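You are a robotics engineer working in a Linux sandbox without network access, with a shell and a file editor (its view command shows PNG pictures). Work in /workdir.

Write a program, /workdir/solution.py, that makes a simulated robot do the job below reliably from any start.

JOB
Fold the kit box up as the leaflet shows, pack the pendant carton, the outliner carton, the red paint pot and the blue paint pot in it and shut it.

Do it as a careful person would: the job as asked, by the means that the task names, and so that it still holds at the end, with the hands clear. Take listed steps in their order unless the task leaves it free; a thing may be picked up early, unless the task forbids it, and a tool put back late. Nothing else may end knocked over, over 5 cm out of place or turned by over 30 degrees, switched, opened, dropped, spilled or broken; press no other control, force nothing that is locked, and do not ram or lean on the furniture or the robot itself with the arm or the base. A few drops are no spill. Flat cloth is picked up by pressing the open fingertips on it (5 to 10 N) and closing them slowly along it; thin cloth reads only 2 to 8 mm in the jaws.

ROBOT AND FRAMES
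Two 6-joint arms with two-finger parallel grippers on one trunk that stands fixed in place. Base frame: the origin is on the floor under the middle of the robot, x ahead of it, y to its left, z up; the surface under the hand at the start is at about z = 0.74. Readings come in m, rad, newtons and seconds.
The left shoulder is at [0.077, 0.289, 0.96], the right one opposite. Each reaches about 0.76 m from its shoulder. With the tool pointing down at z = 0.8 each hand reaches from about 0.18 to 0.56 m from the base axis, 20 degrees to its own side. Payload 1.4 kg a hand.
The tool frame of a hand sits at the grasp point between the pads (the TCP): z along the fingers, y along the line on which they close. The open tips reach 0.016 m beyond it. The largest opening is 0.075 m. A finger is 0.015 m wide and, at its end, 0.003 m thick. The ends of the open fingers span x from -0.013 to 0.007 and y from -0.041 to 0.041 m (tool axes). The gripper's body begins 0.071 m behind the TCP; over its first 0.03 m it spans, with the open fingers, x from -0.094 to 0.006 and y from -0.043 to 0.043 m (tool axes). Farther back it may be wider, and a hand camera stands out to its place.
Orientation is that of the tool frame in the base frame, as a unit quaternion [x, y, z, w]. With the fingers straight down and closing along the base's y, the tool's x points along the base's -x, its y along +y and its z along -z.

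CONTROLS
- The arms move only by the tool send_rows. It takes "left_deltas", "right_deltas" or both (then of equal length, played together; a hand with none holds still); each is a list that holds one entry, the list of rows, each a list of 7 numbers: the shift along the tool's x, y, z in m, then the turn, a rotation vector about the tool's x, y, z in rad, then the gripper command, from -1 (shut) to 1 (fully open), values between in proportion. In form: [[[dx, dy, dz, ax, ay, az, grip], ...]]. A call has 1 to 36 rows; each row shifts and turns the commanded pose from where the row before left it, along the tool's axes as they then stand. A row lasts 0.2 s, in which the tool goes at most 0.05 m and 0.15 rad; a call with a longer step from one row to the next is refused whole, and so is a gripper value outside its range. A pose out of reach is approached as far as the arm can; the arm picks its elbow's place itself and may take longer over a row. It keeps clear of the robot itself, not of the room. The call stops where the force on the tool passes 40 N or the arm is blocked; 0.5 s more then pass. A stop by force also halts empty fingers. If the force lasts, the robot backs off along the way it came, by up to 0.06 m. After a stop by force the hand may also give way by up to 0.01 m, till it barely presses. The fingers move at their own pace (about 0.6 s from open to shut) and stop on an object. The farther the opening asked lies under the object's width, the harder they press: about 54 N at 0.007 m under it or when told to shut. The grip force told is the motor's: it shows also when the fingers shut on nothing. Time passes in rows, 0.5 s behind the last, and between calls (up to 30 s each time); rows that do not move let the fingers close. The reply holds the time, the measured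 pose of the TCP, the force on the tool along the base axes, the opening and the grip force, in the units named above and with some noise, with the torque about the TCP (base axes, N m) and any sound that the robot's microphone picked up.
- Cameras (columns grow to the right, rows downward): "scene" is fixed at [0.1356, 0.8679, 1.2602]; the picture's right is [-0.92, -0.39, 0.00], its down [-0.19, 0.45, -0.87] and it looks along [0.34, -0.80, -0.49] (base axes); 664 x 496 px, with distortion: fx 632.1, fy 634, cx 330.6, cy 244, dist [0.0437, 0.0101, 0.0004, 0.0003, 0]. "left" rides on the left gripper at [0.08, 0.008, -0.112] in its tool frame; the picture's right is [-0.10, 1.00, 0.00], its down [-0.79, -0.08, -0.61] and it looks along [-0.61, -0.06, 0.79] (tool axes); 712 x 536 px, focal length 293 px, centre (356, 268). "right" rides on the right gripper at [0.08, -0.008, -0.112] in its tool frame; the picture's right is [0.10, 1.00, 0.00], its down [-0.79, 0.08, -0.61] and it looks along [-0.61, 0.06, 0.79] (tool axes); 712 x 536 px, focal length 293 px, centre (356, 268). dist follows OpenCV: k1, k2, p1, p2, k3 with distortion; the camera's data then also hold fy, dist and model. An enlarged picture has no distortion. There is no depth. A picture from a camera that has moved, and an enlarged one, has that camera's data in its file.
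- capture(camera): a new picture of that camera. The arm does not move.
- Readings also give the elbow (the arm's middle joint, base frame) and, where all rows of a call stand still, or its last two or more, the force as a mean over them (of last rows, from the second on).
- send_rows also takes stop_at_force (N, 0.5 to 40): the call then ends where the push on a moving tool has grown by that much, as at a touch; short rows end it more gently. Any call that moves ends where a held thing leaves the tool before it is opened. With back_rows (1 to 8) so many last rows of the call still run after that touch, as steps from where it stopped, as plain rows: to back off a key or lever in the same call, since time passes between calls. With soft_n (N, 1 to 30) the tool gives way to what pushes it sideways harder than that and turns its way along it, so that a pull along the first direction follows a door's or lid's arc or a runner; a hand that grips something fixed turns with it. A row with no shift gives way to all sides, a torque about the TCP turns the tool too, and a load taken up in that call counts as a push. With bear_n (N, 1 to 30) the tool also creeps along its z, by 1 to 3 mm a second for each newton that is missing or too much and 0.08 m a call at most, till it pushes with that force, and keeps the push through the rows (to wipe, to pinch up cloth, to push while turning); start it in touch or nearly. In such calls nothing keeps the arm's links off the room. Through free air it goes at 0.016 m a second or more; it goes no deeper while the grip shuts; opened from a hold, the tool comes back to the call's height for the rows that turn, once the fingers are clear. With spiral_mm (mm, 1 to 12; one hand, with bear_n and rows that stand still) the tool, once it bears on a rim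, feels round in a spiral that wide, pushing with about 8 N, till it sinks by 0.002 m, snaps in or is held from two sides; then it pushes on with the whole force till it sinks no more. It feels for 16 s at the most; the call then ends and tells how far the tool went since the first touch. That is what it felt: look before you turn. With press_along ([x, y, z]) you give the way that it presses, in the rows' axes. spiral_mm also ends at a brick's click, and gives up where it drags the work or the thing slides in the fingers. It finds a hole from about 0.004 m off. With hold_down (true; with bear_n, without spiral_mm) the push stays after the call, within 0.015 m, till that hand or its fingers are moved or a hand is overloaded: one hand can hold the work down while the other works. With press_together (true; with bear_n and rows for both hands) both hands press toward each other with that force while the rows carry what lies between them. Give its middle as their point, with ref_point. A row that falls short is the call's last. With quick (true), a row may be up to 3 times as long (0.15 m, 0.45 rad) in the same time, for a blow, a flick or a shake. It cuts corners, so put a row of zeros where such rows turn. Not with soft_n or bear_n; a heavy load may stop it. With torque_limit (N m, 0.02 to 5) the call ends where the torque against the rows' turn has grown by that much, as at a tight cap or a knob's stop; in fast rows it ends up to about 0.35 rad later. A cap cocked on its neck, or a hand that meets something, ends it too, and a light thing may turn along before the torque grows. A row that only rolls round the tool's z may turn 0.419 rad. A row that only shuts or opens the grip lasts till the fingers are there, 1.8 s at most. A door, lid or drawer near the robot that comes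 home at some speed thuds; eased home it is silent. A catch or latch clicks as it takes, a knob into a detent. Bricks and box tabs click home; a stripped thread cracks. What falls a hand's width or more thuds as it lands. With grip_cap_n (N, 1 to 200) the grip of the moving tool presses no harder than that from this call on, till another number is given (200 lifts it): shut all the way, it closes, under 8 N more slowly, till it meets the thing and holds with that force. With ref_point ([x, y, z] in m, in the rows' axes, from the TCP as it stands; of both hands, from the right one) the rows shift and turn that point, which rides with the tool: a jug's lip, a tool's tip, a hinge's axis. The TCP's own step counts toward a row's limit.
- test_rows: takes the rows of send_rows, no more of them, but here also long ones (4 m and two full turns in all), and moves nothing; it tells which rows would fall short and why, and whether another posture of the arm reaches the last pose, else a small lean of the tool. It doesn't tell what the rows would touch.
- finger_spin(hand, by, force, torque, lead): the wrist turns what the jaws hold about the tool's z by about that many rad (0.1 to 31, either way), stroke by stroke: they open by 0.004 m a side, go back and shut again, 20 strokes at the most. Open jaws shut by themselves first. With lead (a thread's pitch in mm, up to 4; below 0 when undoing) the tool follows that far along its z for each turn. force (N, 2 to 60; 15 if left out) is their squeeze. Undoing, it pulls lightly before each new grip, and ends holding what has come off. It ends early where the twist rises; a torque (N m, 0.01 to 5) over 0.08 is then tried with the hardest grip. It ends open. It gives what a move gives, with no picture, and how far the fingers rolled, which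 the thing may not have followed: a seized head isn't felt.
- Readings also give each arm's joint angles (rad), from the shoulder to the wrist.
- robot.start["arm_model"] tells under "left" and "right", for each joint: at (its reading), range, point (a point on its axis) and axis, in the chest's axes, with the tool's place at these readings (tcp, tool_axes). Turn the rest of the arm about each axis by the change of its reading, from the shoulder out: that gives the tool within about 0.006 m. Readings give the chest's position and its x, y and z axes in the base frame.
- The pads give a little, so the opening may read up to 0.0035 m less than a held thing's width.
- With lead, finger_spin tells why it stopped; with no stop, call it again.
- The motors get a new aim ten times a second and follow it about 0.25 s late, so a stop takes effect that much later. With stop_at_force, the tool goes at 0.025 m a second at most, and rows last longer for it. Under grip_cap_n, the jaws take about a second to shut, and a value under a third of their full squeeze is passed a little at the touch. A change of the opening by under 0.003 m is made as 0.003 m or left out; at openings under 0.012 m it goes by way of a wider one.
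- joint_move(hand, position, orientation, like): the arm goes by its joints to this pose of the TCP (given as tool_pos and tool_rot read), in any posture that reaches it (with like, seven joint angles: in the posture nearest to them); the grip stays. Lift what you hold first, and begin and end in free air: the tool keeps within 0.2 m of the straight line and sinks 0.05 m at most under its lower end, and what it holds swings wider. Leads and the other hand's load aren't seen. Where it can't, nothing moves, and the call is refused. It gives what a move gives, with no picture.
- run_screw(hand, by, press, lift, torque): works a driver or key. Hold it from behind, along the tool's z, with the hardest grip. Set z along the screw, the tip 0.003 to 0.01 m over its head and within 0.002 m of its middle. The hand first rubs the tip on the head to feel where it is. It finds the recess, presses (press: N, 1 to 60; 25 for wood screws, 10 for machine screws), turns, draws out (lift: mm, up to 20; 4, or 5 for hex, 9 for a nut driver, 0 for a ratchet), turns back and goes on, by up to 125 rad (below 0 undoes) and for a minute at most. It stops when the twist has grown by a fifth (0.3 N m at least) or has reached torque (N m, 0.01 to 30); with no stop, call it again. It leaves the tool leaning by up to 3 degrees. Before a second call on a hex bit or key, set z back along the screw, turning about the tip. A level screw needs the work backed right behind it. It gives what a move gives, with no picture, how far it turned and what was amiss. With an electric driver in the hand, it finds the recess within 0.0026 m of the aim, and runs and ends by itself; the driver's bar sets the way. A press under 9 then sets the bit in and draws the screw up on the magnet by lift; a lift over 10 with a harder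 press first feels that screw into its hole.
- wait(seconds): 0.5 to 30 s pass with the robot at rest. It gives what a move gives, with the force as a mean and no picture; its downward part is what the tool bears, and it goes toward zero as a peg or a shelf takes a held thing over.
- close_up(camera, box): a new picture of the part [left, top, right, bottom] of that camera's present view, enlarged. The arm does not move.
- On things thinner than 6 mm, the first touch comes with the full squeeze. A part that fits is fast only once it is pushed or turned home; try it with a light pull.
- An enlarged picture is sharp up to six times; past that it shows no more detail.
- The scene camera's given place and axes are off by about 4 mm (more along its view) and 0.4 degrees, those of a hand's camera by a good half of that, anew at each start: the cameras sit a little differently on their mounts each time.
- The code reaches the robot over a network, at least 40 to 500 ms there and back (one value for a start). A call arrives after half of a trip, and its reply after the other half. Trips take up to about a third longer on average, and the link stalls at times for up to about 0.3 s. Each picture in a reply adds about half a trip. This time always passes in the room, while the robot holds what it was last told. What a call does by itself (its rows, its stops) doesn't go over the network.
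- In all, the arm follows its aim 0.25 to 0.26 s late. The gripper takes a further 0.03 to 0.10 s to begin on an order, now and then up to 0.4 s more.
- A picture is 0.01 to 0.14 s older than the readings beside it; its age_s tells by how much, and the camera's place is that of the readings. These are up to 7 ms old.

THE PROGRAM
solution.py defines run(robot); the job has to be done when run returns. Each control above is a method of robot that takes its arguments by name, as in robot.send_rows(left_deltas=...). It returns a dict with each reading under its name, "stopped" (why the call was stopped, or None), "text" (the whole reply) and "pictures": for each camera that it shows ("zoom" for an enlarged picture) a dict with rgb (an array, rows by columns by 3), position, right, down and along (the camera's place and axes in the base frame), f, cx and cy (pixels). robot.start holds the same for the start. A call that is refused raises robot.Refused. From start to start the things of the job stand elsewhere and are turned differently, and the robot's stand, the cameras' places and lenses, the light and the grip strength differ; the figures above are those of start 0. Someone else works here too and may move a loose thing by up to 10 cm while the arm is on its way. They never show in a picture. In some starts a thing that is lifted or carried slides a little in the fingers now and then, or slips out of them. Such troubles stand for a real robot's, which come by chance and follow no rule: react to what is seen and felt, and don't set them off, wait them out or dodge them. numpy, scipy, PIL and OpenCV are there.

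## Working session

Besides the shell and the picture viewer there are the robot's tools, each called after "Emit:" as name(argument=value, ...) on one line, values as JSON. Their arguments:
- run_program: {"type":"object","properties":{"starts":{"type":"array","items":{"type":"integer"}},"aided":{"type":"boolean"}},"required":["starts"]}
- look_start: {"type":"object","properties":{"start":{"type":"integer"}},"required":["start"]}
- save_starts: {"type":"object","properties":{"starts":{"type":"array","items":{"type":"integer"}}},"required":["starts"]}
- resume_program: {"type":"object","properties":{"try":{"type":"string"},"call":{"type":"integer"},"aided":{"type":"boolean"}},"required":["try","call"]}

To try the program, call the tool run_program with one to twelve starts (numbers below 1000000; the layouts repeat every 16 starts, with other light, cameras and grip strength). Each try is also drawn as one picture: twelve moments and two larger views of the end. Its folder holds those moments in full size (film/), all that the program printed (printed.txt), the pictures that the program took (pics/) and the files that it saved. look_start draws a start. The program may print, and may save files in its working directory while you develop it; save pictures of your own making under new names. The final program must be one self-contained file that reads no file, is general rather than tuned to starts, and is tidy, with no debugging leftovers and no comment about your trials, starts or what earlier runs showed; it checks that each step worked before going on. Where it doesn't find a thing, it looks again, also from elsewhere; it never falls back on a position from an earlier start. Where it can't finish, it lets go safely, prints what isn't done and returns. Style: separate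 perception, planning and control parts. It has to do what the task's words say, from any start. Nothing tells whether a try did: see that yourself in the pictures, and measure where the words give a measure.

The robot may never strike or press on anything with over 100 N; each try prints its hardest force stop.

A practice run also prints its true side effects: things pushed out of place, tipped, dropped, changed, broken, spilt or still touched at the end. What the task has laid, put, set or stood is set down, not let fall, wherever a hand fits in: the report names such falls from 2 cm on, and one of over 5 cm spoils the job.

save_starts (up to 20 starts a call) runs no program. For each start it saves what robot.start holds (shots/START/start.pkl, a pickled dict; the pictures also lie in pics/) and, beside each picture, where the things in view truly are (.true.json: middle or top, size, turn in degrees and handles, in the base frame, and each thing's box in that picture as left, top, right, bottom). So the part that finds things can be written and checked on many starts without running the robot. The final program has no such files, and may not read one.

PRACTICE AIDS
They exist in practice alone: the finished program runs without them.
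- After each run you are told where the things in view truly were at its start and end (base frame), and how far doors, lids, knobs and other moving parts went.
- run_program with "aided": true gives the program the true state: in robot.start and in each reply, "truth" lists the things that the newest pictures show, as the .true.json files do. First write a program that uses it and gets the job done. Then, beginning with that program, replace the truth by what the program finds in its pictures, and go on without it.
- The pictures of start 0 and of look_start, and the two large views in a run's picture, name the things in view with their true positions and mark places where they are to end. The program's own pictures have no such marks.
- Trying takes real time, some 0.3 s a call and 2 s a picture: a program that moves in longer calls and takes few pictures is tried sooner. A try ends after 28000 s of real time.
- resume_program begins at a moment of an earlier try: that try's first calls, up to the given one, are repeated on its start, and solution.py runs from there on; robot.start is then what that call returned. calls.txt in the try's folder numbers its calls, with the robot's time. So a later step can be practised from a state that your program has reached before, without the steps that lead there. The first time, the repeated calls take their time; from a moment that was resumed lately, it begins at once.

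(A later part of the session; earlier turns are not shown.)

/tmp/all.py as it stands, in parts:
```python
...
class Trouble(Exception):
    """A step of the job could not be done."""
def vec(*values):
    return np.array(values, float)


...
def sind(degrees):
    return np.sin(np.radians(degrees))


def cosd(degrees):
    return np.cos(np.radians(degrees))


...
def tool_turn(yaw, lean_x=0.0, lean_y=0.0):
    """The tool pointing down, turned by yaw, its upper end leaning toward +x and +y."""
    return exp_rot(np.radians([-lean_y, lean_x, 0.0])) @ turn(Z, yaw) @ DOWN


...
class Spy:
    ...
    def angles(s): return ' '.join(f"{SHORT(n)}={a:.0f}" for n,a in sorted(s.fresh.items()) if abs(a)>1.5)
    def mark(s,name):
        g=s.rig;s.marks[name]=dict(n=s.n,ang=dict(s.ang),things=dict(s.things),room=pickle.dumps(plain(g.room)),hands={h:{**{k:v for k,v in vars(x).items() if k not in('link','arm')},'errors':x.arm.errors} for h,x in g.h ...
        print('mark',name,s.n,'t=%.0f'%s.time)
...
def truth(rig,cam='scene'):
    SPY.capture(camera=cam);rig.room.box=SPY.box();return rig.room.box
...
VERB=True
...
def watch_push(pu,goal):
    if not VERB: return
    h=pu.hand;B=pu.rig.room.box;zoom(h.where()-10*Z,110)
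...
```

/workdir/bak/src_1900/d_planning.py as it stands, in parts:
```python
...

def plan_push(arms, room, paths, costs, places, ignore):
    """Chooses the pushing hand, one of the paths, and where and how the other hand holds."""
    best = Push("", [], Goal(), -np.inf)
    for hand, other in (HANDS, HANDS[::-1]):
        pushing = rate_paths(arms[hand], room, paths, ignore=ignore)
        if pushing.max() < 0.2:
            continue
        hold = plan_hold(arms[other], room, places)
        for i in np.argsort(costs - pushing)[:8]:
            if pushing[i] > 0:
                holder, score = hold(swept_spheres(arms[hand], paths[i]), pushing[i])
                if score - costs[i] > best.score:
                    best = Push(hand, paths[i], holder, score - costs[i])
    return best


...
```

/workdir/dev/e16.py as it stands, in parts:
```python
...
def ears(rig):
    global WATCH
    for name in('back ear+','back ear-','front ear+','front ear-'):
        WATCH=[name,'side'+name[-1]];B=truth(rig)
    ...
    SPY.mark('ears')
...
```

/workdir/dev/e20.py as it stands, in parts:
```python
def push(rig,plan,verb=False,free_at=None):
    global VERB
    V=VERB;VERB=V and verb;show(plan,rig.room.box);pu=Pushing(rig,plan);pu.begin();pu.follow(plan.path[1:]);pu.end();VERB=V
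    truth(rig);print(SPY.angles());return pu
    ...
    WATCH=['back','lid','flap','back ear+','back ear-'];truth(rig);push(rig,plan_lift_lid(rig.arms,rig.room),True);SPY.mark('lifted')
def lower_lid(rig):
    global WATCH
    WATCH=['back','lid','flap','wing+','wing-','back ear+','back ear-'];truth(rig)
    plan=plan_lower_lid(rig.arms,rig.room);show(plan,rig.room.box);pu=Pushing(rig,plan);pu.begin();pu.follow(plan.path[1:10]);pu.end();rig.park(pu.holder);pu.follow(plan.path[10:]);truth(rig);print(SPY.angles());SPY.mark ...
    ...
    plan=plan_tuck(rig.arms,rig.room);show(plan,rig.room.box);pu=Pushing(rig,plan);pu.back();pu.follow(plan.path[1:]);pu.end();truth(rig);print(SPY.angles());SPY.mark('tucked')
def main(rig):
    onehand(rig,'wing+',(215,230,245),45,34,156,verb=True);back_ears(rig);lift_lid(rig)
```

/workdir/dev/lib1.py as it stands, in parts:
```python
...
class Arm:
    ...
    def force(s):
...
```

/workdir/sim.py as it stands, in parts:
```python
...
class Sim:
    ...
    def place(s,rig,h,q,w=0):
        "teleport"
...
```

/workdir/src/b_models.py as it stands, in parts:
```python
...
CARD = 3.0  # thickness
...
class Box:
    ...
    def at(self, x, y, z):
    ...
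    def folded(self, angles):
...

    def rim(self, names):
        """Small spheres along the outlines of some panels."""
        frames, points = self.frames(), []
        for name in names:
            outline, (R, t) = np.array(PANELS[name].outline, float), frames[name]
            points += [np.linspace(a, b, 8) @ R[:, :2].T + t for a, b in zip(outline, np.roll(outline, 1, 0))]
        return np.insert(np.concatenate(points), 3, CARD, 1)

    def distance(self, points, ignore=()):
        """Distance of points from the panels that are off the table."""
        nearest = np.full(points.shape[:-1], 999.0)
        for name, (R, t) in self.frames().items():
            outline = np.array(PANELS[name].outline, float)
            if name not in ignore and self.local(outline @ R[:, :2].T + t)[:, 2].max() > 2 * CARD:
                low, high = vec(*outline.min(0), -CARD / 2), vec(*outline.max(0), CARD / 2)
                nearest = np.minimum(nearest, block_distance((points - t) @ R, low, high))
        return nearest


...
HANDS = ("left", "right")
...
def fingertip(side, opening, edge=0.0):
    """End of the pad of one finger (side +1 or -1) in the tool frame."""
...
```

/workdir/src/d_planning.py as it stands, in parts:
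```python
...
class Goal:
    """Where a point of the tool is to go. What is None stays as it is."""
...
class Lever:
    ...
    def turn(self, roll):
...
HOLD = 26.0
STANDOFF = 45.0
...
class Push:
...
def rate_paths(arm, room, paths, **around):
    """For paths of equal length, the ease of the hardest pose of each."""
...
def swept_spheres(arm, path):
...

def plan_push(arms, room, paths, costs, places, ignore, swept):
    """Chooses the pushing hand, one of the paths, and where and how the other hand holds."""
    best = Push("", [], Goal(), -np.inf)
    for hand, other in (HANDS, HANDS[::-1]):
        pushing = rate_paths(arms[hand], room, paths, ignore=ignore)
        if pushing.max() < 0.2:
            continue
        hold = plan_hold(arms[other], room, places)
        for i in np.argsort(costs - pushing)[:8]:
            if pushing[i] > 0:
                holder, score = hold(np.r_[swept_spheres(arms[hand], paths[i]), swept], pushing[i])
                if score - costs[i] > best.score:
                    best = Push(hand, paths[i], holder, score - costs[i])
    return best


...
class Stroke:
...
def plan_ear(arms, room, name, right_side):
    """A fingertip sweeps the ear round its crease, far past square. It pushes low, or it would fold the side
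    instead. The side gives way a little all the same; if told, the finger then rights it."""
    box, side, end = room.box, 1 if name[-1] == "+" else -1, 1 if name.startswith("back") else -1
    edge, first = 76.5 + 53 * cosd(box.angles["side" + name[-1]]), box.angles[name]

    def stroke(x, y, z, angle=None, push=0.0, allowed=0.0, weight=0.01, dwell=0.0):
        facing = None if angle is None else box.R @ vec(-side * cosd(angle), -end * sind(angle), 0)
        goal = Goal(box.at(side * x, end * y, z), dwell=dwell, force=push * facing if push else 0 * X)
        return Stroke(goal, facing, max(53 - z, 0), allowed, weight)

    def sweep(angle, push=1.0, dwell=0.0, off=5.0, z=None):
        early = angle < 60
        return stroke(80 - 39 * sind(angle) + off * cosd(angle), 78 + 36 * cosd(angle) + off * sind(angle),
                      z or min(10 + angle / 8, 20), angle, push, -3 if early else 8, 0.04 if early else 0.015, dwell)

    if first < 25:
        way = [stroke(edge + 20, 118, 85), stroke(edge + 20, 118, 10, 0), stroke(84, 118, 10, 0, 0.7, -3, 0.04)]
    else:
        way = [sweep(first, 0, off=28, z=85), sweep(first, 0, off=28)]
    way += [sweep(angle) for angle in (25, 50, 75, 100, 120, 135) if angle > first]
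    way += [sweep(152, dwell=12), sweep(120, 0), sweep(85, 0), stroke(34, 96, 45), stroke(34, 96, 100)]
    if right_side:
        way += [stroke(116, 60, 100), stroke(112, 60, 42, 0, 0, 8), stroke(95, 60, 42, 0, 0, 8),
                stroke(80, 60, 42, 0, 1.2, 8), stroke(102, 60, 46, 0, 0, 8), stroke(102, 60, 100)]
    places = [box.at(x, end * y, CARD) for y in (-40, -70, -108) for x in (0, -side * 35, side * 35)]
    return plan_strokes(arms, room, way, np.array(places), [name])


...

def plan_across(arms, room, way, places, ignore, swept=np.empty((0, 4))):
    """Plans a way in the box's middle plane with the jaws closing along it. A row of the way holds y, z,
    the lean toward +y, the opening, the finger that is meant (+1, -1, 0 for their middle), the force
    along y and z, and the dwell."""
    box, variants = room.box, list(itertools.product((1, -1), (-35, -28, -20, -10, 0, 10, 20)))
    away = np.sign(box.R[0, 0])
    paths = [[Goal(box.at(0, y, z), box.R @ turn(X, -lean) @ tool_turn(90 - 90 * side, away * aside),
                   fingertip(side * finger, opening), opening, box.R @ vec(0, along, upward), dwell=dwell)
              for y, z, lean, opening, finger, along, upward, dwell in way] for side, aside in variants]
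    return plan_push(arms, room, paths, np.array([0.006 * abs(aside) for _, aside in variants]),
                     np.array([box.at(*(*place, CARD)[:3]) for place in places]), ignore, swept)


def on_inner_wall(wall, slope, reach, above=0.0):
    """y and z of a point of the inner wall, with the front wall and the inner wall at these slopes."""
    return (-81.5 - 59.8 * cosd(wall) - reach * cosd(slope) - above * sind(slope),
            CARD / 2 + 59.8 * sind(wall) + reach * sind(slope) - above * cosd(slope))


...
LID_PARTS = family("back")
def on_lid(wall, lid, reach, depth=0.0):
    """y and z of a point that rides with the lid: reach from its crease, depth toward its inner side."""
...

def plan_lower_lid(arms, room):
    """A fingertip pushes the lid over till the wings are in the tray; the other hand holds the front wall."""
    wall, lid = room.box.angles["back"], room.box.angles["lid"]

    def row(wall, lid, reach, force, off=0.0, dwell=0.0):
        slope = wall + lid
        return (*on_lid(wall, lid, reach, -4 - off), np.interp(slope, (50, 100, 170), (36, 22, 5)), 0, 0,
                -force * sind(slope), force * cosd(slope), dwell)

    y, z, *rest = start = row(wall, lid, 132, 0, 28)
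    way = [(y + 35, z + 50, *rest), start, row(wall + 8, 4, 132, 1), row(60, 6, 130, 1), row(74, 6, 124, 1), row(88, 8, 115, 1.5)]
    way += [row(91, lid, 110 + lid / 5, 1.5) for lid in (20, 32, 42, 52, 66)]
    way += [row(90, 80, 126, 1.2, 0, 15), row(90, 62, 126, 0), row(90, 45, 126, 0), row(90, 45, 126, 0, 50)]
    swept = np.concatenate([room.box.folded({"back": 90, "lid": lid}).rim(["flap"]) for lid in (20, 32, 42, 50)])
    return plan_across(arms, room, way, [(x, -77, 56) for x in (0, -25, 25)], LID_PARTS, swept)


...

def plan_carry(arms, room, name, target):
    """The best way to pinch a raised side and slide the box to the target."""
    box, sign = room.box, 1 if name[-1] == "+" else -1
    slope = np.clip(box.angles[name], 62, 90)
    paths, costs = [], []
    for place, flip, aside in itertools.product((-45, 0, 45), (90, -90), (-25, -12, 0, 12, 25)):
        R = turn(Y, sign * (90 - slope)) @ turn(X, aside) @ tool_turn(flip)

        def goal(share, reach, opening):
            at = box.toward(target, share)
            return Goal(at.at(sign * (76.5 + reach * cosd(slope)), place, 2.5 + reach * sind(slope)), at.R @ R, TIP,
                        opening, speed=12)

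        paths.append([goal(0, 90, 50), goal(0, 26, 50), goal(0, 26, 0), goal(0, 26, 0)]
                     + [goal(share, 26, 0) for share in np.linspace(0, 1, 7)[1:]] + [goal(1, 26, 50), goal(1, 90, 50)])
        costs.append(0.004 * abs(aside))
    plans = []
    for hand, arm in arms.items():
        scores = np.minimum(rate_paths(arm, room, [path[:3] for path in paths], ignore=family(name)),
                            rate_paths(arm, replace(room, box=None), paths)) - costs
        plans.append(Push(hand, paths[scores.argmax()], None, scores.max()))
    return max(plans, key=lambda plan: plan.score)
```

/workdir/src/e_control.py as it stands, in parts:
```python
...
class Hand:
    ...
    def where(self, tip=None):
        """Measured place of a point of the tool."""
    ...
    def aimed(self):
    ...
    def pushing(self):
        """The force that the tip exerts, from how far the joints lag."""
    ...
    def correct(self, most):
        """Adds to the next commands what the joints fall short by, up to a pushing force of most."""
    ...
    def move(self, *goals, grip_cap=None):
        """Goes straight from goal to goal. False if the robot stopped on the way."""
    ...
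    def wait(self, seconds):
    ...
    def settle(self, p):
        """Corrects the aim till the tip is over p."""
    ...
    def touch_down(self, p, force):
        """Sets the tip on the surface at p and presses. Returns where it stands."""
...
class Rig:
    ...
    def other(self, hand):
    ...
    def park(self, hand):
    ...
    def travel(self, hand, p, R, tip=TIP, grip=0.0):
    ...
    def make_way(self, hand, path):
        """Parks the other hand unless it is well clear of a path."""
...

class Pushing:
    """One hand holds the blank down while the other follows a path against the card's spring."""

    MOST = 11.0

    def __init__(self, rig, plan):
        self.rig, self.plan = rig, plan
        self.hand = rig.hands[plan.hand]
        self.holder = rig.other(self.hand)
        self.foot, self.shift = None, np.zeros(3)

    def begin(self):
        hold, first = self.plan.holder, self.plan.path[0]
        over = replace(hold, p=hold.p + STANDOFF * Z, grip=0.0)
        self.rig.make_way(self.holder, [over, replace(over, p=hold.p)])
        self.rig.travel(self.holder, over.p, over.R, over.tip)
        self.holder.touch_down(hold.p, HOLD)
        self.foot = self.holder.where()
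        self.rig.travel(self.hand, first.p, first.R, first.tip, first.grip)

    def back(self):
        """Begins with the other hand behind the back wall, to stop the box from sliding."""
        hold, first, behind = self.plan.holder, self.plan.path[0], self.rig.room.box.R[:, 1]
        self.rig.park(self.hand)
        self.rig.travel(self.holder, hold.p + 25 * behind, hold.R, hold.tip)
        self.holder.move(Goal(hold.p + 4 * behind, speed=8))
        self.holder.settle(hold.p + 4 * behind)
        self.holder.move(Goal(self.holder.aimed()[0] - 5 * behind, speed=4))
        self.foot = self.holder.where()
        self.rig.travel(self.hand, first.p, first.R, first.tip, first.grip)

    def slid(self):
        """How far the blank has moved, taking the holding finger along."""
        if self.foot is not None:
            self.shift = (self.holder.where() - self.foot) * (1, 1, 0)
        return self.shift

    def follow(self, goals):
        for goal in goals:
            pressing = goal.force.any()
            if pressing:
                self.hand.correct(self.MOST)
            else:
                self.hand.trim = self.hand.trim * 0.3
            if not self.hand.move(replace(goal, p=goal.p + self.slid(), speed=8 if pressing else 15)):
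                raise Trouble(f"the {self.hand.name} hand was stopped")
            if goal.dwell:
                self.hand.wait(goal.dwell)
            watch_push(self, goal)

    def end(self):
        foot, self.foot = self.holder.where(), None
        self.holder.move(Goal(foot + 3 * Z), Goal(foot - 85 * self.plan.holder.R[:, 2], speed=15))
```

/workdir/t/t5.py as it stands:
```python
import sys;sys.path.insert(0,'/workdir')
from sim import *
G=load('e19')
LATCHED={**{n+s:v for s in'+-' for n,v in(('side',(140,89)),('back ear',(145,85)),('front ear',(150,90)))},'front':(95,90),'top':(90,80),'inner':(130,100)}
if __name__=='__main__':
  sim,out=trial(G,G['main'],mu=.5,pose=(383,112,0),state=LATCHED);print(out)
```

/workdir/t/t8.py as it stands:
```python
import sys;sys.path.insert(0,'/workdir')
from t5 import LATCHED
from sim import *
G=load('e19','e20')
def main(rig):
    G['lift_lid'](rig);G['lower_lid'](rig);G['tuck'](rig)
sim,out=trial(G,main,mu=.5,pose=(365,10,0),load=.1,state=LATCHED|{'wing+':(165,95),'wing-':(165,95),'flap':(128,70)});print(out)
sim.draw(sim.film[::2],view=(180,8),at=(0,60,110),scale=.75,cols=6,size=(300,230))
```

View /tmp/m.png

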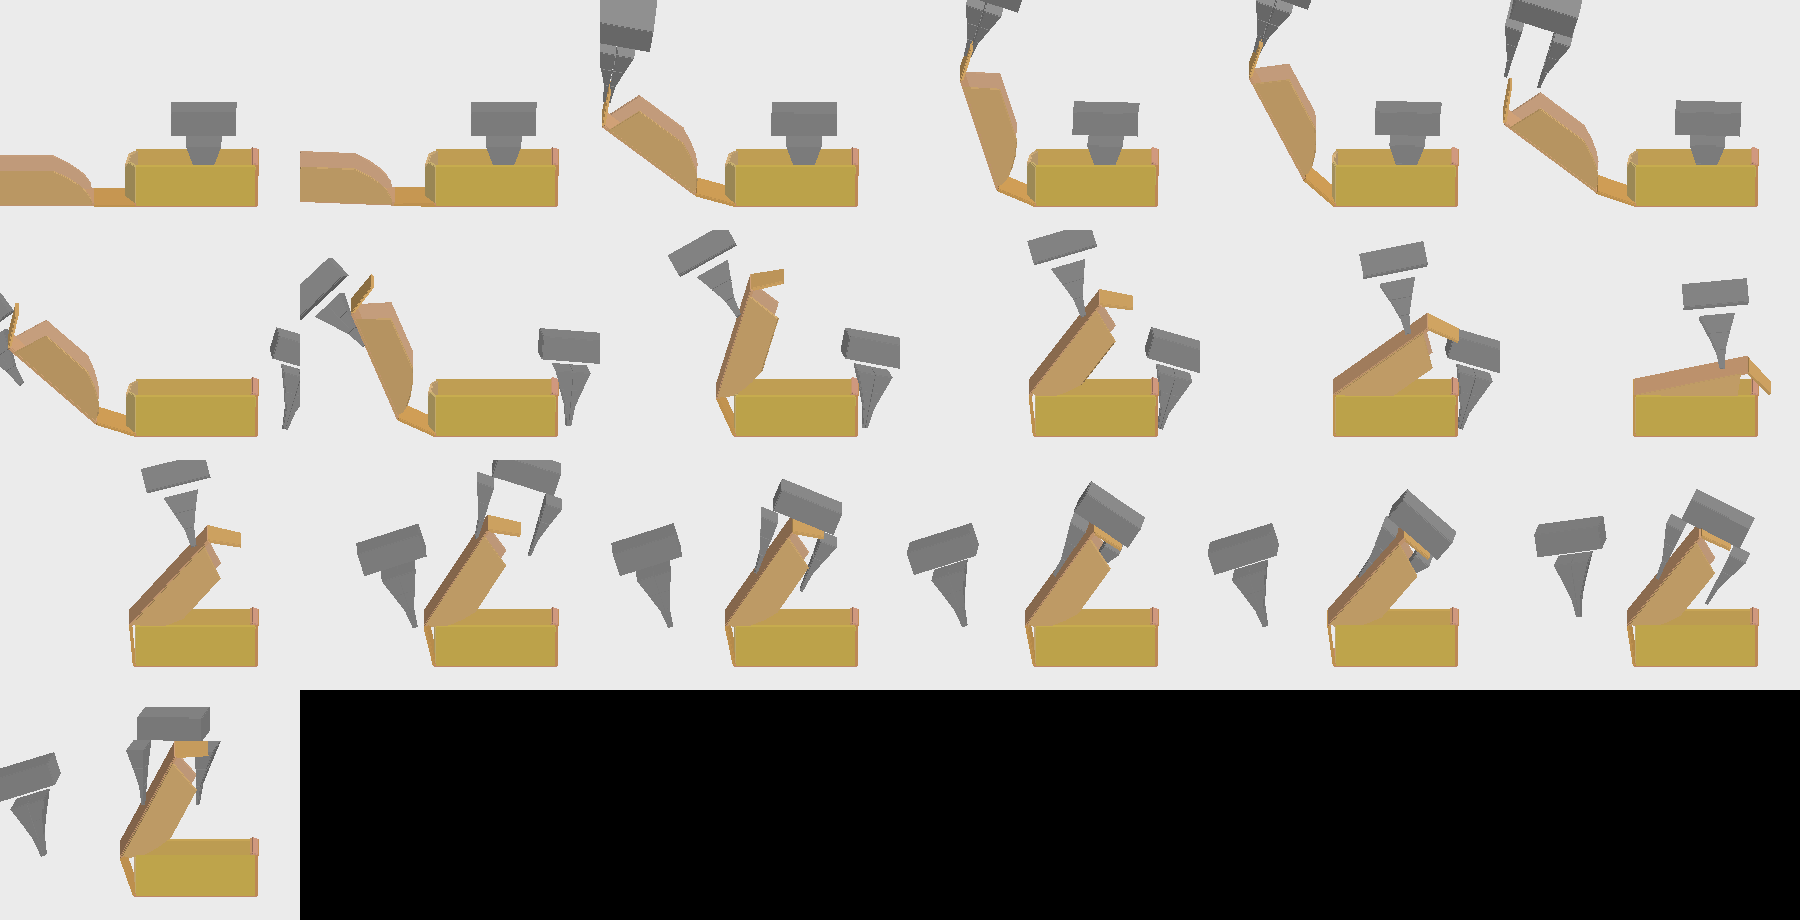

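```bash
cd /workdir
python3 - <<'P'
p='src/d_planning.py';s=open(p).read()
a=s.index("def plan_across(");b=s.index("def on_inner_wall(")
s=s[:a]+'''def ways_across(box, way, x=0.0):
    """The paths that follow a way in the box's middle plane with the jaws closing along it, and their costs.
    A row of the way holds y, z, the lean toward +y, the opening, the finger that is meant (+1, -1, 0 for
    their middle), the force along y and z, and the dwell."""
    variants, away = list(itertools.product((1, -1), (-35, -28, -20, -10, 0, 10, 20))), np.sign(box.R[0, 0])
    paths = [[Goal(box.at(away * x, y, z), box.R @ turn(X, -lean) @ tool_turn(90 - 90 * side, away * aside),
                   fingertip(side * finger, opening), opening, box.R @ vec(0, along, upward), dwell=dwell)
              for y, z, lean, opening, finger, along, upward, dwell in way] for side, aside in variants]
    return paths, np.array([0.006 * abs(aside) for _, aside in variants])


def plan_across(arms, room, way, places, ignore):
    return plan_push(arms, room, *ways_across(room.box, way), np.array([room.box.at(x, y, CARD) for x, y in places]), ignore)


def plan_alone(arm, room, way, x=0.0, **around):
    """A way across for one given hand."""
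    paths, costs = ways_across(room.box, way, x)
    scores = rate_paths(arm, room, paths, **around) - costs
    return Push(arm.name, paths[scores.argmax()], None, scores.max())


'''+s[b:]
s=s.replace("def plan_push(arms, room, paths, costs, places, ignore, swept):","def plan_push(arms, room, paths, costs, places, ignore):").replace("hold(np.r_[swept_spheres(arms[hand], paths[i]), swept], pushing[i])","hold(swept_spheres(arms[hand], paths[i]), pushing[i])")
a=s.index("def plan_lower_lid(");b=s.index("def plan_carry(")
s=s[:a]+'''HAND_OVER = 67.0  # the lid's angle at which the wings are in the tray and the flap is still over it


def plan_shut(arms, room):
    """Four parts. The fore hand stops the box while the rear hand pushes the lid over. Then the fore hand
    takes the lid over and tucks the flap in, while the rear hand stops the box from behind."""
    box = room.box
    rear, fore = (arms[name] for name in (HANDS if box.R[1, 1] > 0 else HANDS[::-1]))

    def push(wall, lid, reach, force, off=0.0):
        slope = wall + lid
        return (*on_lid(wall, lid, reach, -4 - off), np.interp(slope, (50, 100, 160), (38, 26, 26)), 0, 0,
                -force * sind(slope), force * cosd(slope), 0)

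    wall, lid = box.angles["back"], box.angles["lid"]
    y, z, *rest = start = push(wall, lid, 132, 0, 28)
    way = [(y + 35, z + 50, *rest), start, push(wall + 6, lid + 3, 132, 1)]
    way += [push(angle, max(lid, 6), reach, 1) for angle, reach in ((60, 128), (73, 114), (86, 96)) if angle > wall + 10]
    way += [push(91, angle, 82 + angle / 6, 2) for angle in (18, 30, 40, 49, 58, HAND_OVER) if angle > lid]
    over = plan_alone(rear, room, way, 20, ignore=LID_PARTS)

    def tuck(lid, lean, opening, above=0.0, inward=0.0, down=0.0, dwell=0.0):
        return (*on_lid(90, lid, 129, -CARD / 2 - above), lean, opening, 1, inward, -down, dwell)

    way = [tuck(HAND_OVER, -24, 72, 55), tuck(HAND_OVER, -24, 72, 8), tuck(HAND_OVER + 1, -24, 68, 0, 0, 1),
           tuck(HAND_OVER + 1, -28, 48, 0, 1.5, 1), tuck(HAND_OVER + 1, -34, 31, 0, 3, 1), tuck(75, -36, 33, 0, 3, 1),
           tuck(81, -36, 36, 0, 2.5, 1.5), tuck(81, -18, 62, 0, 0, 1.5), tuck(87, -5, 70, 0, 0, 2.5),
           tuck(92, 3, 70, 0, 0, 6, 15), tuck(90, 0, 70, 60)]
    lowered = replace(room, box=box.folded({"back": 90, "lid": HAND_OVER}))
    tucking = plan_alone(fore, lowered, way, -15, ignore=LID_PARTS + ["top", "front", "inner"])
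    front = plan_alone(fore, lowered, [(y, z, -32, 0, 0, 0, 0, 0) for y, z in ((-120, 75), (-100, 40), (-86, 40))])
    behind = plan_alone(rear, lowered, [(y, z, 25, 0, 0, 0, 0, 0) for y, z in ((112, 85), (100, 42), (87, 42))])
    return front, over, tucking, behind


'''+s[b:]
s=s.replace("way += [sweep(152, dwell=12), sweep(120, 0)","way += [sweep(157, dwell=14), sweep(120, 0)")
open(p,'w').write(s)
p='src/b_models.py';s=open(p).read()
a=s.index("    def rim(");b=s.index("    def distance(");s=s[:a]+s[b:]
open(p,'w').write(s)
p='src/e_control.py';s=open(p).read()
a=s.index("class Pushing:")
s=s[:a]+'''class Pushing:
    """One hand follows a path against the card's spring while the other keeps the blank in place."""

    MOST = 11.0

    def __init__(self, rig, plan):
        self.rig, self.plan = rig, plan
        self.hand = rig.hands[plan.hand]
        self.holder = rig.other(self.hand)
        self.foot, self.shift = None, np.zeros(3)

    def hold_down(self):
        hold = self.plan.holder
        over = replace(hold, p=hold.p + STANDOFF * Z, grip=0.0)
        self.rig.make_way(self.holder, [over, replace(over, p=hold.p)])
        self.rig.travel(self.holder, over.p, over.R, over.tip)
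        self.holder.touch_down(hold.p, HOLD)
        self.foot = self.holder.where()

    def stop_with(self, path):
        """Sets the other hand's fingertips beside a wall, so that the box cannot slide that way."""
        first, *rest = (replace(goal, p=goal.p + self.shift, speed=8) for goal in path)
        self.rig.travel(self.holder, first.p, first.R, first.tip)
        self.holder.move(*rest)
        self.holder.settle(rest[-1].p)
        self.foot = self.holder.where() - self.shift

    def approach(self):
        first = self.plan.path[0]
        self.rig.travel(self.hand, first.p + self.shift, first.R, first.tip, first.grip)

    def slid(self):
        """How far the blank has moved, taking the other hand along."""
        if self.foot is not None:
            self.shift = (self.holder.where() - self.foot) * (1, 1, 0)
        return self.shift

    def follow(self, goals):
        for goal in goals:
            pressing = goal.force.any()
            if pressing:
                self.hand.correct(self.MOST)
            else:
                self.hand.trim = self.hand.trim * 0.3
            if not self.hand.move(replace(goal, p=goal.p + self.slid(), speed=8 if pressing else 15)):
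                raise Trouble(f"the {self.hand.name} hand was stopped")
            if goal.dwell:
                self.hand.wait(goal.dwell)
            watch_push(self, goal)

    def let_go(self):
        foot, self.foot = self.holder.where(), None
        self.holder.move(Goal(foot + 3 * Z), Goal(foot - 85 * self.holder.aimed()[1][:, 2], speed=15))

    def run(self):
        self.hold_down()
        self.approach()
        self.follow(self.plan.path[1:])
        self.let_go()


def shut_lid(rig, front, over, tucking, behind):
    lowering, tuck = Pushing(rig, over), Pushing(rig, tucking)
    rig.park(lowering.hand)
    lowering.stop_with(front.path)
    lowering.approach()
    lowering.follow(over.path[1:])
    lowering.let_go()
    rig.room.box = rig.room.box.folded({"back": 90, "lid": HAND_OVER})
    tuck.shift = lowering.shift
    tuck.approach()
    tuck.follow(tucking.path[1:3])
    tuck.let_go()
    tuck.stop_with(behind.path)
    tuck.follow(tucking.path[3:])
    tuck.let_go()
'''
open(p,'w').write(s)
p='dev/e20.py';s=open(p).read()
s=s.replace("pu=Pushing(rig,plan);pu.begin();pu.follow(plan.path[1:]);pu.end();VERB=V","pu=Pushing(rig,plan);pu.run();VERB=V")
a=s.index("def lower_lid");b=s.index("def main")
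s=s[:a]+'''def shut(rig):
    global WATCH
    WATCH=['back','lid','flap','wing+','wing-'];truth(rig)
    plans=plan_shut(rig.arms,rig.room);print([round(p.score,2) for p in plans]);shut_lid(rig,*plans);truth(rig);print(SPY.angles());SPY.mark('shut')
'''+s[b:]
open(p,'w').write(s)
P
sed -i "s/('back ear',(145,85))/('back ear',(165,92))/" t/t5.py; sed -i "s/G\['lower_lid'\](rig);G\['tuck'\](rig)/G['shut'](rig)/; s/(165,95)/(175,97)/g; s/sim.film\[::2\]/sim.film[5::2]/" t/t8.py;  time python3 t/t8.py
```

```text
plan left 0.86 x[-0.9  0.1 -0.3] z[ 0.3  0.3 -0.9] hold [-25. -10.   3.] x[-1. -0.  0.] z[ 0.  0. -1.]
  [  0 298  23] e [2 0 2] F [ 0  0 -1] sl [0 0] [0 0] back=0 lid=-0 flap=66 be+=89 be-=89
  [  0 298  23] e [2 0 2] F [ 0  0 -1] sl [0 0] [0 0] back=0 lid=-0 flap=68 be+=89 be-=89
  [  0 297  31] e [2 0 1] F [ 0  0 -1] sl [0 0] [0 0] back=1 lid=1 flap=68 be+=89 be-=89
  [  0 281  86] e [ 2 -1  1] F [ 0  0 -1] sl [0 0] [0 0] back=11 lid=8 flap=67 be+=89 be-=89
  [  0 255 132] e [2 0 1] F [ 0  0 -1] sl [0 1] [0 2] back=23 lid=11 flap=67 be+=88 be-=88
  [  0 220 171] e [-5  3  0] F [ 1  0 -1] sl [-2  2] [-2  4] back=38 lid=9 flap=63 be+=88 be-=88
  [  0 180 202] e [-5  5  0] F [ 1 -1 -1] sl [-2  3] [-4  4] back=53 lid=8 flap=50 be+=88 be-=88
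  [  0 134 222] e [-2  5  1] F [ 1 -1 -2] sl [-1  3] [-4  4] back=67 lid=8 flap=37 be+=88 be-=88
  [  0 187 197] e [-2  5 -1] F [ 1 -1  0] sl [-1  2] [-5  4] back=53 lid=4 flap=54 be+=88 be-=88
  [  0 234 157] e [-5  5  0] F [1 0 0] sl [-1  3] [-6  5] back=38 lid=2 flap=69 be+=88 be-=88
  [  0 234 157] e [-2  4  0] F [0 0 0] sl [-2  3] [-7  5] back=27 lid=-1 flap=68 be+=88 be-=88
  [  0 221 197] e [-2  3  2] F [ 0  0 -1] sl [-2  3] [-7  5] back=22 lid=-1 flap=68 be+=88 be-=88
back=26 be+=88 be-=88 flap=67 front=89 fe+=90 fe-=90 inner=102 s+=89 s-=89 top=75 w+=91 w-=91
mark lifted 35 t=35
[np.float64(0.61), np.float64(0.27), np.float64(1.0), np.float64(1.0)]
  [ 20 262  54] e [-1  0 -1] F [0 0 0] sl [0 0] [0 0] back=28 lid=-0 flap=66 w+=90 w-=90
  [ 20 237 102] e [ 2 -2  8] F [ 0 -1 -1] sl [1 0] [0 0] back=38 lid=2 flap=66 w+=90 w-=90
  [ 20 164 163] e [ 2 -1  1] F [ 0 -1 -1] sl [1 0] [1 0] back=61 lid=6 flap=65 w+=89 w-=89
  [ 20 123 163] e [3 0 2] F [ 0 -1 -1] sl [1 0] [1 0] back=72 lid=7 flap=65 w+=89 w-=89
  [ 20  86 150] e [ 2  1 -4] F [ 0 -1 -1] sl [1 0] [1 0] back=85 lid=8 flap=65 w+=89 w-=89
  [ 20  57 136] e [ 2 -3  0] F [ 0 -1 -2] sl [1 0] [1 0] back=90 lid=21 flap=65 w+=89 w-=89
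  [ 20  39 131] e [ 2  0 -2] F [ 0 -1 -2] sl [1 0] [1 0] back=90 lid=32 flap=65 w+=89 w-=89
  [ 20  25 124] e [ 1  1 -3] F [ 0 -1 -1] sl [1 0] [1 0] back=90 lid=41 flap=65 w+=89 w-=89
  [ 20  14 116] e [ 1  3 -4] F [ 0 -1 -1] sl [1 0] [1 0] back=90 lid=50 flap=64 w+=89 w-=89
  [ 20   4 105] e [ 1  3 -3] F [ 0 -1 -1] sl [1 0] [1 0] back=90 lid=59 flap=64 w+=89 w-=89
  [20 -4 93] e [ 1  2 -2] F [ 0 -1 -1] sl [2 0] [1 0] back=90 lid=67 flap=64 w+=89 w-=89
  [-15 -34 114] e [ 1 -1  1] F [0 0 0] sl [2 0] [ 2 -4] back=90 lid=67 flap=64 w+=88 w-=88
  [-15 -38 104] e [ 0 -1  0] F [ 0  0 -1] sl [2 0] [ 2 -4] back=90 lid=67 flap=64 w+=88 w-=88
  [-15 -38 104] e [ 3 17 23] F [ 0  2 -9] sl [1 0] [ -1 -15] back=87 lid=54 flap=104 w+=88 w-=88
  [-15 -38 104] e [ 5 24 30] F [  1   0 -11] sl [1 0] [  0 -20] back=86 lid=47 flap=132 w+=88 w-=88
  [-15 -43  89] e [ 2 -7 -8] F [ 0  1 -7] sl [1 0] [ -2 -28] back=90 lid=75 flap=139 w+=88 w-=88
  [-15 -46  76] e [ 1 -7 -6] F [ 0  2 -7] sl [1 0] [ -3 -28] back=90 lid=81 flap=134 w+=88 w-=88
  [-15 -46  76] e [ -1 -10 -10] F [ 0 -1 -4] sl [1 0] [ -5 -46] back=90 lid=83 flap=108 w+=88 w-=88
  [-15 -47  63] e [ 0 -8  2] F [ 0  0 -9] sl [1 0] [ -4 -53] back=90 lid=83 flap=100 w+=88 w-=88
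  [-15 -47  51] e [  1 -13   0] F [  0   1 -12] sl [1 0] [ -4 -59] back=90 lid=93 flap=88 w+=88 w-=88
  [-15 -47 116] e [ 2 -3 -1] F [ 0  0 -1] sl [1 0] [ -4 -59] back=90 lid=92 flap=89 w+=88 w-=88
back=90 be+=90 be-=90 flap=89 front=90 fe+=90 fe-=90 inner=104 lid=92 s+=90 s-=90 top=75 w+=88 w-=88
mark shut 91 t=88
None
real	0m24.090s
user	0m22.086s
sys	0m0.412s
```

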